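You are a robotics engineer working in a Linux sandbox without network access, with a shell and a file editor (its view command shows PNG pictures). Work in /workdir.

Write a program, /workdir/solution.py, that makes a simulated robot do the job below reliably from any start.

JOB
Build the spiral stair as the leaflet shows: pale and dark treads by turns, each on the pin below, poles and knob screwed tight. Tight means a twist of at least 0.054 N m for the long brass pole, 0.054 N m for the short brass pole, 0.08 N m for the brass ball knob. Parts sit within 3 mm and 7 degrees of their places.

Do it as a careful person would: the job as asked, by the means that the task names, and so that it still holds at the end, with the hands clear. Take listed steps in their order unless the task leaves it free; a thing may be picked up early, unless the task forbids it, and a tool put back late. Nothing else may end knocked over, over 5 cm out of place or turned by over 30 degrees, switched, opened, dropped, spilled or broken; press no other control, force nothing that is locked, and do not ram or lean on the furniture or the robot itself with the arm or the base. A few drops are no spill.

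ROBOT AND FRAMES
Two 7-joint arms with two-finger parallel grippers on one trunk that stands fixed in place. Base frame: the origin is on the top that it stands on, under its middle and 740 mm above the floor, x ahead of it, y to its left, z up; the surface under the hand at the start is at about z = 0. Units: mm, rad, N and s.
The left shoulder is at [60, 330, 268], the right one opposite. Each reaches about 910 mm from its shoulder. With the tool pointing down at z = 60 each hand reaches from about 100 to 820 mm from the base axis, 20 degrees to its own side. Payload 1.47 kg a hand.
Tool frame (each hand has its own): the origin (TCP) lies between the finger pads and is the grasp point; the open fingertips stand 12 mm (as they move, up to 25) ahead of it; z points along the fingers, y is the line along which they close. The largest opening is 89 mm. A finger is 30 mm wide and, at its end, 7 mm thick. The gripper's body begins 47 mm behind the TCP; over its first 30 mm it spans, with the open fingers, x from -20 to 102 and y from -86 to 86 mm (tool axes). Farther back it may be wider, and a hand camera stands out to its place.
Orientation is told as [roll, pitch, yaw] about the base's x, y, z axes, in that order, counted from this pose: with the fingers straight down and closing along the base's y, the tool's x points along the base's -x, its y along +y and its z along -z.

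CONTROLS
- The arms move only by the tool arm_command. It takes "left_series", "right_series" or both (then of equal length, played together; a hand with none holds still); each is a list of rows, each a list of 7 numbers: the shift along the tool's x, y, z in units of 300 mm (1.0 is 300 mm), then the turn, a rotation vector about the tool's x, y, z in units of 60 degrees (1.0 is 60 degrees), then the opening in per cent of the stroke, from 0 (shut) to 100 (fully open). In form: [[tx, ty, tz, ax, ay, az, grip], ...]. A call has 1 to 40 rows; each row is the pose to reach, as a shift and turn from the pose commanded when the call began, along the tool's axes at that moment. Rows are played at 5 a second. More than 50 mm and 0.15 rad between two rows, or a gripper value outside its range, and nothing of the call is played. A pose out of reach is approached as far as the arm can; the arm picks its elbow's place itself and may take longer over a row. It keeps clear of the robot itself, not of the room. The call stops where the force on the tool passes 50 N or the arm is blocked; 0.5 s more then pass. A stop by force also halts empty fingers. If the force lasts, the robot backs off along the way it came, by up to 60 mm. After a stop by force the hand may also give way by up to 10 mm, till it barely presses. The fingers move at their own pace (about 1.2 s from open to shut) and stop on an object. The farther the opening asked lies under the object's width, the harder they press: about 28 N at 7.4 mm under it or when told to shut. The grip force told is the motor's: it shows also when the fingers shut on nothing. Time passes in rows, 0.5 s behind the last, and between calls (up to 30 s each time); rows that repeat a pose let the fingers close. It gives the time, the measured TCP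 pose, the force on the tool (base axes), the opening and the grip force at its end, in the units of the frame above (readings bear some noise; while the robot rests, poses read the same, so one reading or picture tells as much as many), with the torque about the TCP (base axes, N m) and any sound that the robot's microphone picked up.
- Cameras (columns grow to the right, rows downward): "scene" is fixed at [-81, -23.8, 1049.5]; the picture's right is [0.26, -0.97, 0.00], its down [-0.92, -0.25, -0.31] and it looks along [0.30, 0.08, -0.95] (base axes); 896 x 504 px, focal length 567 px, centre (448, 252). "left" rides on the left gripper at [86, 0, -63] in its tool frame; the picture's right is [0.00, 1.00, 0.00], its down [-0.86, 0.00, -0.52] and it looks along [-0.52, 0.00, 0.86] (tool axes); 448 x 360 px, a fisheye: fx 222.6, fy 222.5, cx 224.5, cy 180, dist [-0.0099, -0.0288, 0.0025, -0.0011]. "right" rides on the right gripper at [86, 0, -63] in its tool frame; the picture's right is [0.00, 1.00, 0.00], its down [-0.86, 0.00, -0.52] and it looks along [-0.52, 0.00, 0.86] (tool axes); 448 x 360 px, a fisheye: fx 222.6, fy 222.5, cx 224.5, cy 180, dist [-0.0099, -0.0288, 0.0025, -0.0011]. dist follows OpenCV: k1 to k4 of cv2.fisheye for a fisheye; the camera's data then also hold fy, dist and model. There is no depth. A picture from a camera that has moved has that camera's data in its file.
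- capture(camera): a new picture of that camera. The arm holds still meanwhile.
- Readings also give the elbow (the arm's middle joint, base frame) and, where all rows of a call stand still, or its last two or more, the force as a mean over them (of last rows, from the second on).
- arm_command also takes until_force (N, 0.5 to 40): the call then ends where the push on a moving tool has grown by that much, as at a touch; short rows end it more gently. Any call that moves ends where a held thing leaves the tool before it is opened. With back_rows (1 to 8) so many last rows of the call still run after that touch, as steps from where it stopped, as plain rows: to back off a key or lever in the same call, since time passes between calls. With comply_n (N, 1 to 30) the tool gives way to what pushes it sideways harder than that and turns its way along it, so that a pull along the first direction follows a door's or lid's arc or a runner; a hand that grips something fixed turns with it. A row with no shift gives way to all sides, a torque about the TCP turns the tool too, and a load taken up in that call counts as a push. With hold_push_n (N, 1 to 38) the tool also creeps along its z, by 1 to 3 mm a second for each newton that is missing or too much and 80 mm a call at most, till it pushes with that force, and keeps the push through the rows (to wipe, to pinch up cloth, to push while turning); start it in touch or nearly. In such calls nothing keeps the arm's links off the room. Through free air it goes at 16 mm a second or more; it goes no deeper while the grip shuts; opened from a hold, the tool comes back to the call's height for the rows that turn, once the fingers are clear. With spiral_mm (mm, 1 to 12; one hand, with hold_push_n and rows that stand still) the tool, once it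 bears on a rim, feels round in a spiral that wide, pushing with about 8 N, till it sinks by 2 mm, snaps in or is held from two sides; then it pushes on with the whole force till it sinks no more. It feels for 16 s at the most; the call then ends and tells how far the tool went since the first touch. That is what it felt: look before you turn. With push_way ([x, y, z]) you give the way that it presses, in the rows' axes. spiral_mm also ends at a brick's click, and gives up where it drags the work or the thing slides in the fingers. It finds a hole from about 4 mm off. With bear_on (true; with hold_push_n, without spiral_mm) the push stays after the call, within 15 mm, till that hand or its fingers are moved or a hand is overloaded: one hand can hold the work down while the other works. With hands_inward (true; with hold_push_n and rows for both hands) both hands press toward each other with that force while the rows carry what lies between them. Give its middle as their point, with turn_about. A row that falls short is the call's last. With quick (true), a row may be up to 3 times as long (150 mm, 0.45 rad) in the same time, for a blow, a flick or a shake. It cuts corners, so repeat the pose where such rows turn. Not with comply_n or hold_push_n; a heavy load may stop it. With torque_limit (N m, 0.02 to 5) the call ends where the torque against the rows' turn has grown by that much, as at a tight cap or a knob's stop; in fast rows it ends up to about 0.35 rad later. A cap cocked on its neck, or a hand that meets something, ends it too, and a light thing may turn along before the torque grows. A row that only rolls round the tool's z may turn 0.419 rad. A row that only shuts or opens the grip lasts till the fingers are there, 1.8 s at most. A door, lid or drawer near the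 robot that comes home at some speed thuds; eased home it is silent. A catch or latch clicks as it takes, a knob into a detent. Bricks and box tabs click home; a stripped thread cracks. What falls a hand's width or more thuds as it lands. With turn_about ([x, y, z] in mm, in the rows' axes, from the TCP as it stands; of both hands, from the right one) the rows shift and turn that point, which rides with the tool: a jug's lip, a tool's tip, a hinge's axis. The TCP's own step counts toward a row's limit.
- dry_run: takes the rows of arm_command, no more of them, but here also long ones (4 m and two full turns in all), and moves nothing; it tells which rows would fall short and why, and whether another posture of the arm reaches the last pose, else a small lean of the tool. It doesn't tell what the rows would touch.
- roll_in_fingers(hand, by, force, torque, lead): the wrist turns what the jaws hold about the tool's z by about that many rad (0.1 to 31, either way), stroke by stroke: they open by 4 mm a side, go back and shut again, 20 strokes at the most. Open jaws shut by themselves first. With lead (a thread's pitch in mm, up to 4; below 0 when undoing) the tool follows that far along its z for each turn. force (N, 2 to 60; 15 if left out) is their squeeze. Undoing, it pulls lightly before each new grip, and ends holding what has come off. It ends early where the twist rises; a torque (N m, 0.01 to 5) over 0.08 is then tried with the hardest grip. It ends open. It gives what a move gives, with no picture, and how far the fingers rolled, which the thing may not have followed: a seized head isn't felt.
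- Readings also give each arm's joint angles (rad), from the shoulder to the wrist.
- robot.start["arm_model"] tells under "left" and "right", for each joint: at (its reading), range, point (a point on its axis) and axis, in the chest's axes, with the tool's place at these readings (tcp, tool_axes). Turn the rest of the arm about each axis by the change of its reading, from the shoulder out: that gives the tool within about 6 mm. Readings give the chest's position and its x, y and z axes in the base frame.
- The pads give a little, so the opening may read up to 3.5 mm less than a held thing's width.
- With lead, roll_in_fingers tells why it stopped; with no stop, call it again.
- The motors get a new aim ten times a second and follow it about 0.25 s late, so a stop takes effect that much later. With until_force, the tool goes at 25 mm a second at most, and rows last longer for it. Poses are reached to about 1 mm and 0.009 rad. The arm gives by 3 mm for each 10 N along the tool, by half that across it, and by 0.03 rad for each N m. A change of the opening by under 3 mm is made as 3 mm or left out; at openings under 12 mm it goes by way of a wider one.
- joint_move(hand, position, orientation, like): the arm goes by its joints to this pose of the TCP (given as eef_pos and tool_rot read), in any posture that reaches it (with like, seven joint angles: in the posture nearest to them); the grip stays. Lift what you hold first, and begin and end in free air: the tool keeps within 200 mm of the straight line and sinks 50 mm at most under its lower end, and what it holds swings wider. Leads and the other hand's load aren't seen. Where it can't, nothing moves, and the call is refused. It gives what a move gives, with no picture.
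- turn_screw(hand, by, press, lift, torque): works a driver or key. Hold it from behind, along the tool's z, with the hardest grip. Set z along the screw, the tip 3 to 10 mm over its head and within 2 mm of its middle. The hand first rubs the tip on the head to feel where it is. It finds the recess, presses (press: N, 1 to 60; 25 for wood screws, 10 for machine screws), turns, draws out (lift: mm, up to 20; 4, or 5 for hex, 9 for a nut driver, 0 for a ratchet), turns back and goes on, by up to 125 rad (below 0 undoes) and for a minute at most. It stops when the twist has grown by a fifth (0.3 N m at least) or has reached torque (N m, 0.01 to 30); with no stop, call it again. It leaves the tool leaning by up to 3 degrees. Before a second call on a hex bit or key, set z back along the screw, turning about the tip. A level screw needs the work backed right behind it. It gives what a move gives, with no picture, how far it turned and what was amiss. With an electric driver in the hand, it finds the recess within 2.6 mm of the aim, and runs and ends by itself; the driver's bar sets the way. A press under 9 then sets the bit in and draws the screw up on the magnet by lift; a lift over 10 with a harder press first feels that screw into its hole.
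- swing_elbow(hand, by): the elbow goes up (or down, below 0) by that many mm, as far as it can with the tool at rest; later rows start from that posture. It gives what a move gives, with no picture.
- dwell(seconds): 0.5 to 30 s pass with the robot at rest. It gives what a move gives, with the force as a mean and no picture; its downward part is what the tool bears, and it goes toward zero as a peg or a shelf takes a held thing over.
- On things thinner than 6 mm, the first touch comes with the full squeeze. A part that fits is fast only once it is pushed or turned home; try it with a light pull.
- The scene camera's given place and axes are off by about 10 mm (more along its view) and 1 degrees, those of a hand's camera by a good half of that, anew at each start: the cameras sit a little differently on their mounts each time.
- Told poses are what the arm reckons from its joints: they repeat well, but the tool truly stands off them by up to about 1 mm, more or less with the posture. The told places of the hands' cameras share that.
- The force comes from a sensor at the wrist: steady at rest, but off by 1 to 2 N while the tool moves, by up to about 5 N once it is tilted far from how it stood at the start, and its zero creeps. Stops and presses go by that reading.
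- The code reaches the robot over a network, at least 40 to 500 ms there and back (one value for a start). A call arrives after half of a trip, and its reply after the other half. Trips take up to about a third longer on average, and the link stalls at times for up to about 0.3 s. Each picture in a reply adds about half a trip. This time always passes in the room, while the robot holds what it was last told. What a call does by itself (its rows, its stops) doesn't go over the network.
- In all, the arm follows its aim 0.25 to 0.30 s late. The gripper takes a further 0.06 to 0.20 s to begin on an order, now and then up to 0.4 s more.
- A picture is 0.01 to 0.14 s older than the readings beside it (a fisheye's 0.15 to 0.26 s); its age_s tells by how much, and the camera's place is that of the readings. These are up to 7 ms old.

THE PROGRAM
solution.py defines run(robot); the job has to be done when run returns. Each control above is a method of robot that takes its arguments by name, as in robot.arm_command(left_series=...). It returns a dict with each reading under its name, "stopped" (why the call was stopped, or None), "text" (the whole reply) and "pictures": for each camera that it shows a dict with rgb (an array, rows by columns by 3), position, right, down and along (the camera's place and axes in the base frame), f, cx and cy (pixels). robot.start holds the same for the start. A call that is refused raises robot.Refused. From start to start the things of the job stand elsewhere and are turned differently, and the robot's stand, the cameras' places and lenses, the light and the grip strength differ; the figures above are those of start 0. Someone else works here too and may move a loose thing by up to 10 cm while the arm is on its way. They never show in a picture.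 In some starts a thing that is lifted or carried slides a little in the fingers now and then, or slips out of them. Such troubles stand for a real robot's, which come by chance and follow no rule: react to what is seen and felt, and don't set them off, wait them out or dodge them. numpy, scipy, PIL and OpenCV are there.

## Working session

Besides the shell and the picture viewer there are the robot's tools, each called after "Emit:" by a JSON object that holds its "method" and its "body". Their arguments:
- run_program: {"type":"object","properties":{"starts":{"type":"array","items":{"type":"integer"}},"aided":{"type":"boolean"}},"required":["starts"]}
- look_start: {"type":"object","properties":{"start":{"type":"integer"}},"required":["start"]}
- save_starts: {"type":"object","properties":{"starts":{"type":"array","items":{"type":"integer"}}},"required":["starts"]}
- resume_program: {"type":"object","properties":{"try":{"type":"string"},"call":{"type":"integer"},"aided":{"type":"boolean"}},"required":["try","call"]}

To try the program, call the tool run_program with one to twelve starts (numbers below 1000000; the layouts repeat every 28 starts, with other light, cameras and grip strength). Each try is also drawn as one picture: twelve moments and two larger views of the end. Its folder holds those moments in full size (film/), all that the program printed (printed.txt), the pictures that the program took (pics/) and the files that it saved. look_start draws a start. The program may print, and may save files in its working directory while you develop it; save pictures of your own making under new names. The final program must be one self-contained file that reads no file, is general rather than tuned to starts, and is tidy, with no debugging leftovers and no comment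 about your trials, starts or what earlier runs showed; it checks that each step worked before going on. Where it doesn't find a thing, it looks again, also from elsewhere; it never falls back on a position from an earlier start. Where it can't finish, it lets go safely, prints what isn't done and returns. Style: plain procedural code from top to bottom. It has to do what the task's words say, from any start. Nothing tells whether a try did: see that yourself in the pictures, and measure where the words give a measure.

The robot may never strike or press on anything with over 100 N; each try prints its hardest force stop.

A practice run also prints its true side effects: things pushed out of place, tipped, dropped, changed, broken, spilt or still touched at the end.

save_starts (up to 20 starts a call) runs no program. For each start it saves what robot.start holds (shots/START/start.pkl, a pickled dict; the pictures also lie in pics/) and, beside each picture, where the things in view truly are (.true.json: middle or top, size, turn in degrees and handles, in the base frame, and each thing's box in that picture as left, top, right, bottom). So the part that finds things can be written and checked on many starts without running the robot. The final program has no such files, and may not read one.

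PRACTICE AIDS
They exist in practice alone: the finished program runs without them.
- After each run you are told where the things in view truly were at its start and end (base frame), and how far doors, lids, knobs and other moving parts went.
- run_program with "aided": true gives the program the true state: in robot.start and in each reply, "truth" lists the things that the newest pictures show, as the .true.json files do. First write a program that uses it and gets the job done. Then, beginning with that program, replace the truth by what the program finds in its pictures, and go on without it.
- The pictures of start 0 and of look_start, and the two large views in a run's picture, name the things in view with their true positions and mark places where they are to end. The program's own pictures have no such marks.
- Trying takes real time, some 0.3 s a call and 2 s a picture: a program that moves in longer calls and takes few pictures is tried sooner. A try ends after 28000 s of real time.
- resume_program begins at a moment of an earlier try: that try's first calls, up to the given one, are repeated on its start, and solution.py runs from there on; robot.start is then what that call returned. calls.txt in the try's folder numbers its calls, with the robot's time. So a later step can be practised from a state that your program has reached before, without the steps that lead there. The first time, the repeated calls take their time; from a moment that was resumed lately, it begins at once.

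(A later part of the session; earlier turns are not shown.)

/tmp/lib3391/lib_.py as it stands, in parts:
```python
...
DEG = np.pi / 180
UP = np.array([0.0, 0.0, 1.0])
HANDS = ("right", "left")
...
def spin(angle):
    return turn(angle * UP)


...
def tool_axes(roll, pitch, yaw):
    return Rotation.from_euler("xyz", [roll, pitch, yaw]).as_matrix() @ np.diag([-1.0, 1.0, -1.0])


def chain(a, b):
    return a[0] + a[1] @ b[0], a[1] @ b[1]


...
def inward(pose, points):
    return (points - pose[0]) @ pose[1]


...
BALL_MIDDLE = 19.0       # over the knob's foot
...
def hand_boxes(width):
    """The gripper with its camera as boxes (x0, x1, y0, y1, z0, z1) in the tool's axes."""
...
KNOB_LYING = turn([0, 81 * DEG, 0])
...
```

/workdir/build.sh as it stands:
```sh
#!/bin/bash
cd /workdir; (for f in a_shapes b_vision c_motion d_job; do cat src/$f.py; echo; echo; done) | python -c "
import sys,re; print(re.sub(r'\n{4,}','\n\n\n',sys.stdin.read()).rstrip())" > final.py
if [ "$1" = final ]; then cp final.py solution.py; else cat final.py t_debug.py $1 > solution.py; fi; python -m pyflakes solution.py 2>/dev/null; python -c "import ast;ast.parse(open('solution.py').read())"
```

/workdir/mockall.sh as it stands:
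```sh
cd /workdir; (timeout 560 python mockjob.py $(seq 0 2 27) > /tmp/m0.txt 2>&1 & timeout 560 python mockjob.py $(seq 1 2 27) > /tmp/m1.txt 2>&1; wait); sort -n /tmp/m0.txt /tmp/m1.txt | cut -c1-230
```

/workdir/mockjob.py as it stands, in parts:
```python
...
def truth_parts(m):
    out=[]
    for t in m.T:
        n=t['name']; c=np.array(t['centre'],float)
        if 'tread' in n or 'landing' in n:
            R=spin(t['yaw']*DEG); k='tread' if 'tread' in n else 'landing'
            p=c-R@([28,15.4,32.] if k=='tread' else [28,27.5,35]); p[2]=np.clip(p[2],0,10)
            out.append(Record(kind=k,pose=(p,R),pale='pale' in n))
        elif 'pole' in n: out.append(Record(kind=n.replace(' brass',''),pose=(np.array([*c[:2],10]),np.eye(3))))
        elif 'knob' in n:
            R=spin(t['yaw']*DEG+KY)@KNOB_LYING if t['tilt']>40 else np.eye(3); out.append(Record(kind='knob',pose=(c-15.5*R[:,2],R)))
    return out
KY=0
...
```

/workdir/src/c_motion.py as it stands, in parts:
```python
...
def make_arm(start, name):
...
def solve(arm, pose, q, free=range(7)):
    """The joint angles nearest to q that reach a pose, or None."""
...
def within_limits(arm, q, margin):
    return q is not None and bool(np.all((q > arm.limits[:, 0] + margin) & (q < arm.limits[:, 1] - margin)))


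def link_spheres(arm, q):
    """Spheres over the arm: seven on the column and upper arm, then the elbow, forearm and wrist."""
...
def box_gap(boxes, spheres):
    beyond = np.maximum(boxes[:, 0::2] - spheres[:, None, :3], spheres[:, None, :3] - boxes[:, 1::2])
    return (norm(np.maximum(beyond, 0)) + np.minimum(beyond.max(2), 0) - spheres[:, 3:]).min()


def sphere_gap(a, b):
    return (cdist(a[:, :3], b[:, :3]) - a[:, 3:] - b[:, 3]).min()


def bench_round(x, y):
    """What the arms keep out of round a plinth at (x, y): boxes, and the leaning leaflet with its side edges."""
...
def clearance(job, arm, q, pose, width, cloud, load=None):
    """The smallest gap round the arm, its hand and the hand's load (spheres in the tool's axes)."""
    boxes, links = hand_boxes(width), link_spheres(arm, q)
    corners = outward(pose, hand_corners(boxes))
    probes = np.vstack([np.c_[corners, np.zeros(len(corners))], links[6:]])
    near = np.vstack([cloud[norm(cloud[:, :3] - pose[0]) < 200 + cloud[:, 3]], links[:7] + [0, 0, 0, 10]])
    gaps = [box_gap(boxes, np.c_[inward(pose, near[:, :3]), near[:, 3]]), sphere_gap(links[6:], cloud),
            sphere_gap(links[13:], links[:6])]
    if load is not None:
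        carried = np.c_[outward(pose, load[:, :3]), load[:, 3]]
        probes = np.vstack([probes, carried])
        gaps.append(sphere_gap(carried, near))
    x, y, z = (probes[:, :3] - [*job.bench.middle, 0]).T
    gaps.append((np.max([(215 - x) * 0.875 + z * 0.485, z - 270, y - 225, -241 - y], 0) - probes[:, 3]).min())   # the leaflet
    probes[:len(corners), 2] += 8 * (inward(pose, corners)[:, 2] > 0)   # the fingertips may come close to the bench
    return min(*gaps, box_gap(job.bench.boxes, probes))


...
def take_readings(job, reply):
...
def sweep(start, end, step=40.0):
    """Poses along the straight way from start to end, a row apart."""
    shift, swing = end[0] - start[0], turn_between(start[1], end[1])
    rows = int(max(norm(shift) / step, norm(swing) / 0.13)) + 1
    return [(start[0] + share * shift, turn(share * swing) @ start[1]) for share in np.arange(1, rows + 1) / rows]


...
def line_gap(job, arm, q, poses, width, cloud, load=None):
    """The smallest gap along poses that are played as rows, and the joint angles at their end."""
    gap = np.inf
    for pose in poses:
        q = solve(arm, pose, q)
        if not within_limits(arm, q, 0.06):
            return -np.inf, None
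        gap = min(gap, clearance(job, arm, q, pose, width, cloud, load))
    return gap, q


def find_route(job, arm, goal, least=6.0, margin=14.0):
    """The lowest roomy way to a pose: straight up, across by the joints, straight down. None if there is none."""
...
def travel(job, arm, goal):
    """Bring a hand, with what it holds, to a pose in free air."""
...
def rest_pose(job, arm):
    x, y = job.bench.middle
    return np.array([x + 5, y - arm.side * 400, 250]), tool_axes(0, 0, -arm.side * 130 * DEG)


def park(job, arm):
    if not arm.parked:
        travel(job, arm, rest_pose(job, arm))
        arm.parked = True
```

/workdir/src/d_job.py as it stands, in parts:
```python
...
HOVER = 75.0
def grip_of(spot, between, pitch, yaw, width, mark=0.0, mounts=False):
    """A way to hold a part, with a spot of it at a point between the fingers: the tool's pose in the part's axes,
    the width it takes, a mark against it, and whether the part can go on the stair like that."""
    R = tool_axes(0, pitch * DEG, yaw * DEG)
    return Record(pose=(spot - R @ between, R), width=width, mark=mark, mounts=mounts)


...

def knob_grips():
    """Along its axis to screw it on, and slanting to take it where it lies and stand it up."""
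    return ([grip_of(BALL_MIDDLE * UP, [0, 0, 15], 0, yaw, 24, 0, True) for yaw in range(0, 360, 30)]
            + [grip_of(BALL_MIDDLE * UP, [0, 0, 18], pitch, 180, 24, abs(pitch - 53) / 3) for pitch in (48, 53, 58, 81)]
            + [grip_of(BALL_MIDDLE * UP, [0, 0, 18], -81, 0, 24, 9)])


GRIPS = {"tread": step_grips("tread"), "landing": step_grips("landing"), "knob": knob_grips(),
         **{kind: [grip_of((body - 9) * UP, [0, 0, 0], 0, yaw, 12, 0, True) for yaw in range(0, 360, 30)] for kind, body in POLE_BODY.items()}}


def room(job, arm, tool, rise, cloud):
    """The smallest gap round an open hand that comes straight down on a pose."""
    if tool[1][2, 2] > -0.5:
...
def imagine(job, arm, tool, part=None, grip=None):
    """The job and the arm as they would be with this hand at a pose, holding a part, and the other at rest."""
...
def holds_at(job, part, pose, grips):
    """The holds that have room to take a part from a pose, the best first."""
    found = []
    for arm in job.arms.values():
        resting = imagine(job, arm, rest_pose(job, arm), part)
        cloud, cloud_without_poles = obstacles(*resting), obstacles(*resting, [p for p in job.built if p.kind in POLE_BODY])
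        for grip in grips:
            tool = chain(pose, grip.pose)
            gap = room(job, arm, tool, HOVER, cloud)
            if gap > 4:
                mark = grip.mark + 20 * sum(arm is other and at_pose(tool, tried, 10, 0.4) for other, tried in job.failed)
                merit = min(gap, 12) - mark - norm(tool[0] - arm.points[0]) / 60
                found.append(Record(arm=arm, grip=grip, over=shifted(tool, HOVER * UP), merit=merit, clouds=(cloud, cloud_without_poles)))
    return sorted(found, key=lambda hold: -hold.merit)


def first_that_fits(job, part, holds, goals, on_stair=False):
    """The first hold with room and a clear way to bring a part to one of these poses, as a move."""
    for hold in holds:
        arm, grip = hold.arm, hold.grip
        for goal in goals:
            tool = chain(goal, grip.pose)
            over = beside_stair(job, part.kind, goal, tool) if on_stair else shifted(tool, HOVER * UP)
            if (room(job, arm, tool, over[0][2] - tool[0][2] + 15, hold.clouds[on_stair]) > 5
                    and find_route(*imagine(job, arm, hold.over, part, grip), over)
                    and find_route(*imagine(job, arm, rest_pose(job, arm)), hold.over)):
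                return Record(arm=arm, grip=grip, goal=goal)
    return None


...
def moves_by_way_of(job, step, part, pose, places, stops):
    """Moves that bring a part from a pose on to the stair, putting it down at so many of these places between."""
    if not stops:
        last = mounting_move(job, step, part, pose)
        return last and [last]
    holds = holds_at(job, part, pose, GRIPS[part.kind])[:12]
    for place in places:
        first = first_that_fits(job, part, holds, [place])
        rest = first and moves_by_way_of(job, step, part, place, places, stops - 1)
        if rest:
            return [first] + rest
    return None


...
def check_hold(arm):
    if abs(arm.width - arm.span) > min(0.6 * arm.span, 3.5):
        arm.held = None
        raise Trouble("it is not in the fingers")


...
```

```bash
cd /workdir; cat > t_x.py <<'E'
def _run(rob):
    job = Record(robot=rob, arms={name: make_arm(rob.start, name) for name in HANDS}, bench=bench_round(325, 20),built=[], loose=[], fixtures=[],steps=[])
    take_readings(job, rob.start)
    for arm in job.arms.values(): arm.aim = arm.pose
    park(job,job.arms['right']); arm=job.arms['left']
    import re
    for pitch,yaw in ((0,90),(0,170),(0,20),(26,20),(-28,170)):
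        R=tool_axes(0,pitch*DEG,yaw*DEG); travel(job,arm,(np.array([380,330,220.]),R))
        for z in (38,110):
            poses=[(np.array([380,330,z]),R)]+[(np.array([x,330,z]),R) for x in range(320,130,-10)]
            rows=[[*(inward(arm.aim,p)/300),0,0,0,45] for p,_ in poses]
            t=rob.r.dry_run(left_series=np.array(rows).tolist())['text']
            m=re.search(r'rows? (\d+)',t); k=int(m.group(1)) if m else len(poses); q=arm.q
            for p in sweep(arm.aim,poses[0],20)+poses[:k]: q=solve(arm,p,q)
            l=link_spheres(arm,q); b=hand_boxes(40); n=l[:7]+[0,0,0,10]; p=poses[k-1]
            print(pitch,yaw,z,'r',p[0][0]-60,q.round(2),'wrist',round(sphere_gap(l[13:],l[:6])),'hand',round(box_gap(b,np.c_[inward(p,n[:,:3]),n[:,3]])),t[:200].replace('\n',' '))
    print(arm.limits.round(2).tolist())
E
./build.sh t_x.py
```

```text
(no output)
```

Emit:
{"method": "run_program", "body": {"starts": [0], "aided": true}}

```text
start 0: the program ran to its end; ended at 37 s after 31 calls; force stops 0; side effects: none; picture: runs/024_start0/film.png
truly, at the start (base frame, mm): pale maple tread middle [206.0, -242.0, 42.0], turned 114.0 degrees; dark walnut tread middle [172.0, 109.0, 32.0], turned -132.0 degrees; pale maple tread middle [361.0, -122.0, 42.0], turned -15.0 degrees; dark walnut tread middle [458.0, 249.0, 42.0], turned -130.0 degrees; pale maple tread middle [459.0, 124.0, 42.0], turned -74.0 degrees; dark walnut tread middle [171.0, -36.0, 34.0], turned 62.0 degrees; pale maple tread middle [256.0, 278.0, 42.0], turned -15.0 degrees; dark walnut tread middle [337.0, -240.0, 42.0], turned -6.0 degrees; pale maple tread middle [466.0, -122.0, 42.0], turned -15.0 degrees; dark walnut tread middle [345.0, 296.0, 42.0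], turned 88.0 degrees; pale maple tread middle [351.0, 179.0, 42.0], turned -152.0 degrees; railed landing middle [471.0, -233.0, 45.0], turned -143.0 degrees; long brass pole middle [438.0, 365.0, 74.0], turned 90.0 degrees; short brass pole middle [382.0, 365.0, 58.0], turned 90.0 degrees; brass ball knob middle [308.0, 386.0, 21.0], turned -80.0 degrees; teal t-shirt middle [304.0, 545.0, 34.0], its own corners (two of the hem, then the upper outer ends) [[373.0, 545.0, 2.0], [316.0, 545.0, 1.0], [275.0, 639.0, 1.0], [363.0, 463.0, 5.0]], the middle of its top edge [213.0, 550.0, 2.0], 21% lying open
truly, at the end (base frame, mm): pale maple tread middle [206.0, -242.0, 42.0], turned 114.0 degrees; dark walnut tread middle [172.0, 109.0, 32.0], turned -132.0 degrees; pale maple tread middle [361.0, -122.0, 42.0], turned -15.0 degrees; dark walnut tread middle [458.0, 249.0, 42.0], turned -130.0 degrees; pale maple tread middle [459.0, 124.0, 42.0], turned -74.0 degrees; dark walnut tread middle [171.0, -36.0, 34.0], turned 62.0 degrees; pale maple tread middle [256.0, 278.0, 42.0], turned -15.0 degrees; dark walnut tread middle [337.0, -240.0, 42.0], turned -6.0 degrees; pale maple tread middle [466.0, -122.0, 42.0], turned -15.0 degrees; dark walnut tread middle [345.0, 296.0, 42.0], turned 88.0 degrees; pale maple tread middle [351.0, 179.0, 42.0], turned -152.0 degrees; railed landing middle [471.0, -233.0, 45.0], turned -143.0 degrees; long brass pole middle [438.0, 365.0, 74.0], turned 90.0 degrees; short brass pole middle [382.0, 365.0, 58.0], turned 90.0 degrees; brass ball knob middle [308.0, 386.0, 21.0], turned -80.0 degrees; yellow duster middle [384.0, -495.0, 16.0], its own corners [[398.0, -523.0, 1.0], [309.0, -489.0, 1.0], [391.0, -546.0, 21.0],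 [520.0, -530.0, 1.0]], 28% lying open
.........................................................................................................................................................................................................................................................................................................................................................................................................................................................................................................................................................................................................................................................................................................................................................................................................................................................................................................................................................................................................................................................................................................................................................................................................................................................................................................................................................................................................................................................................................................................................................................................................................................................................................................................................................................................................................................................................................................................................................................................................................................................................................................................................................................................................................................................................................................................................................................................................................................................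..............................................................................................................
END calls 21 real 14 left 0
```

```bash
cd /workdir; grep -v '^\.\.\.' $(ls -d runs/* | tail -1)/printed.txt | cut -c1-290
```

```text
0 90 38 r 160 [ 0.01 -0.94 -0.02  3.33 -0.03  0.75 -1.56] wrist -61 hand 14 left hand would fall short: row 12, 13, 14, 15, 16, 17, 18, 19, 20 (row 12: joint 4 at its end (1 is at the shoulder); short by 12.0 mm and 0.0 rad; no clear posture reaches the last pose from here)
0 90 110 r 150 [ 0.01 -1.37 -0.02  3.22 -0.02  1.29 -1.56] wrist -28 hand 3 left hand would fall short: row 13, 14, 15, 16, 17, 18, 19, 20 (row 13: the arm would meet the robot's body; short by 4.0 mm and 0.0 rad; no clear posture reaches the last pose from here)
0 170 38 r 160 [-0.   -0.94  0.    3.33  0.    0.75 -0.18] wrist -61 hand 29 left hand would fall short: row 12, 13, 14, 15, 16, 17, 18, 19, 20 (row 12: joint 4 at its end (1 is at the shoulder); short by 12.0 mm and 0.0 rad; no clear posture reaches the last pose from here)
0 170 110 r 120 [-0.   -1.72  0.    3.28  0.    1.58 -0.18] wrist -46 hand -12 left hand would fall short: row 16, 17, 18, 19, 20 (row 16: joint 2, 4 at its end (1 is at the shoulder); short by 11.0 mm and 0.0 rad; no clear posture reaches the last pose from here)
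0 20 38 r 160 [ 0.01 -0.94 -0.05  3.33 -0.06  0.75 -2.76] wrist -61 hand -19 left hand would fall short: row 12, 13, 14, 15, 16, 17, 18, 19, 20 (row 12: joint 2, 4 at its end (1 is at the shoulder); short by 11.0 mm and 0.017 rad; no clear posture reaches the last pose from he
0 20 110 r 160 [ 0.03 -1.26 -0.04  3.2  -0.04  1.21 -2.76] wrist -21 hand -19 left hand would fall short: row 12, 13, 14, 15, 16, 17, 18, 19, 20 (row 12: joint 4, 7 at its end (1 is at the shoulder); short by 10.0 mm and 0.0 rad; no clear posture reaches the last pose from here
26 20 38 r 120 [-0.1  -0.43 -0.05  3.08  0.08  0.95 -3.  ] wrist 15 hand -26 left hand would fall short: row 16, 17, 18, 19, 20 (row 16: the arm would meet the robot's body; short by 13.0 mm and 0.0 rad; no clear posture reaches the last pose from here)
26 20 110 r 120 [-0.11 -0.74 -0.05  2.99  0.06  1.33 -2.96] wrist 36 hand -21 left hand would fall short: row 16, 17, 18, 19, 20 (row 16: the arm would meet the robot's body; short by 5.0 mm and 0.0 rad; no clear posture reaches the last pose from here)
-28 170 38 r 90 [-0.02 -0.53  0.16  3.14  0.05  1.02 -0.12] wrist -3 hand -4 left hand would fall short: row 19, 20 (row 19: the arm would meet the robot's body; short by 7.0 mm and 0.0 rad; no clear posture reaches the last pose from here)
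-28 170 110 r 80 [-0.01 -0.92  0.14  3.07  0.05  1.47 -0.15] wrist 16 hand -17 every row is in reach
[[-3.05, 3.05], [-2.02, 2.06], [-3.05, 3.05], [-0.05, 3.16], [-3.05, 3.05], [-1.66, 3.11], [-3.05, 3.05]]
calls 21 real 14 robot 37.0
END calls 21 real 14 left 0
```

```bash
cd /workdir; python - <<'E'
p='src/c_motion.py'; s=open(p).read()
s=s.replace("            sphere_gap(links[13:], links[:6])]","            sphere_gap(links[13:], links[:6]) + 20]")
s=s.replace("        if not within_limits(arm, q, 0.06):\n            return -np.inf, None","        if not within_limits(arm, q, 0.03):\n            return -np.inf, None")
open(p,'w').write(s)
p='src/d_job.py'; s=open(p).read()
a=s.index('def knob_grips'); b=s.index('GRIPS = ')
s=s[:a]+'''def knob_grips():
    """Along its axis to screw it on, slanting to stand it up, and from any side to shift it as it stands or lies."""
    ball_middle, turns = BALL_MIDDLE * UP, range(0, 360, 30)
    mounting = [grip_of(ball_middle, [0, 0, 15], 0, yaw, 24, 0, True) for yaw in turns]
    slanting = [grip_of(ball_middle, [0, 0, 18], pitch, 180, 24, abs(pitch - 53) / 3) for pitch in (48, 53, 58)]
    standing = [grip_of(ball_middle, [0, 0, 18], 30, yaw, 24, 10) for yaw in turns]
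    lying = [grip_of(KNOB_LYING @ (16 * UP), [0, 0, 19], pitch, yaw, 28, 10 + 10 * abs(np.sin(yaw * DEG))) for pitch in (0, 30) for yaw in turns]
    for grip in lying:
        grip.pose = chain((np.zeros(3), KNOB_LYING.T), grip.pose)
    return mounting + slanting + standing + lying


'''+s[b:]
s=s.replace("min(0.6 * arm.span, 3.5)","max(0.22 * arm.span, 1.5)")
s=s.replace('''            if (room(job, arm, tool, over[0][2] - tool[0][2] + 15, hold.clouds[on_stair]) > 5
                    and find_route(*imagine(job, arm, hold.over, part, grip), over)
                    and find_route(*imagine(job, arm, rest_pose(job, arm)), hold.over)):
''','''            if (arm.side * (tool[0][1] - job.bench.middle[1]) < 200
                    and room(job, arm, tool, over[0][2] - tool[0][2] + 15, hold.clouds[on_stair]) > 5
                    and find_route(*imagine(job, arm, hold.over, part, grip), over)
                    and find_route(*imagine(job, arm, rest_pose(job, arm)), hold.over)
                    and find_route(*imagine(job, arm, over), rest_pose(job, arm))):
''')
s=s.replace('''    holds = holds_at(job, part, pose, GRIPS[part.kind])[:12]
''','''    holds = holds_at(job, part, pose, GRIPS[part.kind])[:20]
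''')
s=s.replace('''            gap = room(job, arm, tool, HOVER, cloud) if grip.mounts or not to_mount else 0
''','''            gap = room(job, arm, tool, HOVER, cloud)
''')
open(p,'w').write(s)
p='mockjob.py'; s=open(p).read()
s=s.replace("R=spin(t['yaw']*DEG+KY)@","R=spin(np.random.default_rng(int(abs(c[0]))+int(os.environ.get('KS',0))).uniform(0,7))@")
open(p,'w').write(s)
E
bash mockall.sh
```

```text
       -7.86109812e-01, -8.77437863e-02,  6.51877410e-01]))
                                                         ~~~~~~~^^^^^^^^^^^^^^^^^^^
                                              ~~~~~~~~~~~~~~~~~^^^^^^^^^^^^^^
                                    ~~~^^^
                               ~~~~~~~~~~~~~~~~~~~~~^^^^^^^^^^^^^^^^^^^^^^^^^^^^^^^^^^^^^^^^^^^^^^^^^^^^^^^^^^^^^^
         ~~~~~^^^
    def pu(job,arm,part,grip): m.span=grip.width; return pick_up(job,arm,part,grip)
    do_step(job, job.steps[0])
    for i in map(int,sys.argv[1:]): one(i)
    move(job, arm, shifted(arm.aim, by * UP), 20)
    pick_up(job, way.arm, part, way.grip)
    q=s.S.solve(s.arm[h],pose,s.q[h]); assert s.S.within_limits(s.arm[h],q,0),(h,q)
    reply = take_readings(job, job.robot.arm_command(**{arm.name + "_series": np.array(rows).tolist()}, **options))
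    rise(job, arm, HOVER)
    stopped = play(job, arm, sweep(arm.aim, pose, step) + [pose] * 2)
    try: S.run(m)
    ~~~~^^^^^^^^^^^^^^^^^
    ~~~~^^^^^^^^^^^^^^^^^^^^^^^^^^^^^^^^^^^^^^^^^
    ~~~~~~~^^^^^^^^^^^^^^^^^^^
    ~~~~~~~^^^^^^^^^^^^^^^^^^^^^^^^^^^^^^
  File "/tmp/lib3479/lib_.py", line 1154, in rise
  File "/tmp/lib3479/lib_.py", line 1177, in pick_up
  File "/tmp/lib3479/lib_.py", line 1320, in do_step
  File "/tmp/lib3479/lib_.py", line 1351, in run
  File "/tmp/lib3479/lib_.py", line 753, in play
  File "/tmp/lib3479/lib_.py", line 764, in move
  File "/workdir/mock.py", line 27, in arm_command
  File "/workdir/mockjob.py", line 41, in pu
  File "/workdir/mockjob.py", line 46, in one
  File "/workdir/mockjob.py", line 50, in <module>
0 11s 447 l0 r0 r45 l-15 l-30 r0 l30 r0 l0 l0 l0 r0>r30 l-160>r45 r30 l58>l0
AssertionError: ('right', array([-3.09479067e+00,  2.89038152e-03,  2.68685109e+00,  2.75683905e+00,
Traceback (most recent call last):
1 12s 465 l0 r-45 l0 l-30 l45 l0 rB-115>l0 r-30 l0 r0>r45 l15 l0 r120>r0 r0 l58>l0
2 9s 413 l0 r-45 l0 r0 l0 l0 l15 l0 l0 r0>r45 r15 l15 r0 r0 l58>l0
3 20s 473 l0 r-45 r-15 r-15 l0 l0 r0>r0 l0 l0 l15 r15 l0>l0 r140>r15 r-30 l81>l53>l0(9s)
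4 13s 450 l0 r0 l0 l0 l15 r0 r-180>r45 r15 l0 l15 r0 r20>r0 rB165>r15 r0 l53>l0
5 21s 474 l0 r0 r0 l-45 l0 r0 r0>r0(7s) r0 l0 rB145>r-15(3s) l0 l20>l0 r80>r45 r0 l58>l0
6 13s 468 l0 r0 r0 r0 l45 l0 r0 l-45 l0 l0>l15 l-160>l30 l20>l0 r60>r45 r45 l58>l0
7 20s 452 l0 l-30 l15 r-15 l45 l0 l15 r0 l0 r0>l-45 l0 l-100>l0 r0 r0 l84>l53>l0(9s)
8 21s 494 l0 r-45 l0 r0 l-80>r-45 l30 r-160>r15 l0 l0 l0 l30 r0>r0 r15>r15 r0 l68>l53>l0(9s)
9 22s 509 l0 r-45 r160>r0 l0 r80>r-30 l-15 r0>r30 r0 l0 l0>l0 r15 l0 r15 r0 l68>l53>l0(8s)
10 21s 474 l0 r0 r15 l15 l-45 r0 r0>r15 l0 l0 l0>l0 l0 l0 r160>r45 r0 l81>l58>l0(9s)
11 20s 540 l0 r-30 l15 r0 r-30 l40>l0 r0>l-45 r0>l-45 l0 r140>l-45 rB145>r0 l15 l-160>r15 r20>r15 l58>l0
12 14s 504 l0 r0 l0 l-15 r40>r30 l0 r0>r30 r15 l0 l15 r0>l0 l0 r-180>r0 r0>r0 l53>l0
13 22s 533 l0 r-30 l45 r0 l15 l-15 lB-95>l30 r15 l0 lB-115>r15 l0>l0 r160>r45 l160>r15 r-30 l84>l53>l0(6s)
14 13s 483 l0 r0 l0 l0 r-180>r45 l0 l0>l0 l15 l0 l0 r15 r0>l0 r140>r15 r0 l53>l0
15 12s 467 l0 r-15 r45 r0 r-15 l0 r0>l-30 r0 l0 l-80>r-45 l-160>r15 l0 rB-95>r45 r0 l0
17 14s 473 l0 r-45 l0 l0 r60>r30 l0 r0>r30 r30 l0 l0>r30 r15 l0 r40>r30 r0>r0 l0
19 14s 483 l0 r0 r0 r0 l45 l15 r0>r30 l0 l0 l-80>r-45 l120>l0 l0 rB-115>r45 r-45 l58>l0
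21 19s 464 l0 r-45 r15 l0 l0>l0 l0 r0>r45 r15 l0 l15 r0 l0 r100>r45 r0 l84>l53>l0(7s)
23 21s 463 l0 r30 l-15 l0 l30 l0 rB65>r15 r-30 l0 r0>r0 r15 l15 r45 r0>r0 l81>l53>l0(9s)
25 14s 445 l0 r-45 r15 l0 l45 l15 r-180>r45 r0 l0 r0>r45 r15 l15 r140>r30 r0 l0
27 26s 495 l0 r-45 r0 r0 l0 l0 l0>r-30 r0 l0 l0 l20>l0 r80>r45 l-160>r15 r20>r0 l68>l58>l0(12s)
```

```bash
cd /workdir && ls && wc -l src/*.py && cat build.sh mockall.sh
```

```text
build.sh
cal1.py
cal2.py
cal3.py
dev.py
exp_head.py
final.py
kin.py
mock.py
mockall.sh
mockjob.py
mont.py
pics
runs
shapes.py
shots
solution.py
src
start0
t_debug.py
t_jm.py
t_survey.py
t_x.py
truthall.py
vis.py
  181 src/a_shapes.py
  418 src/b_vision.py
  263 src/c_motion.py
  492 src/d_job.py
 1354 total
#!/bin/bash
cd /workdir; (for f in a_shapes b_vision c_motion d_job; do cat src/$f.py; echo; echo; done) | python -c "
import sys,re; print(re.sub(r'\n{4,}','\n\n\n',sys.stdin.read()).rstrip())" > final.py
if [ "$1" = final ]; then cp final.py solution.py; else cat final.py t_debug.py $1 > solution.py; fi; python -m pyflakes solution.py 2>/dev/null; python -c "import ast;ast.parse(open('solution.py').read())"
cd /workdir; (timeout 560 python mockjob.py $(seq 0 2 27) > /tmp/m0.txt 2>&1 & timeout 560 python mockjob.py $(seq 1 2 27) > /tmp/m1.txt 2>&1; wait); sort -n /tmp/m0.txt /tmp/m1.txt | cut -c1-230
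```

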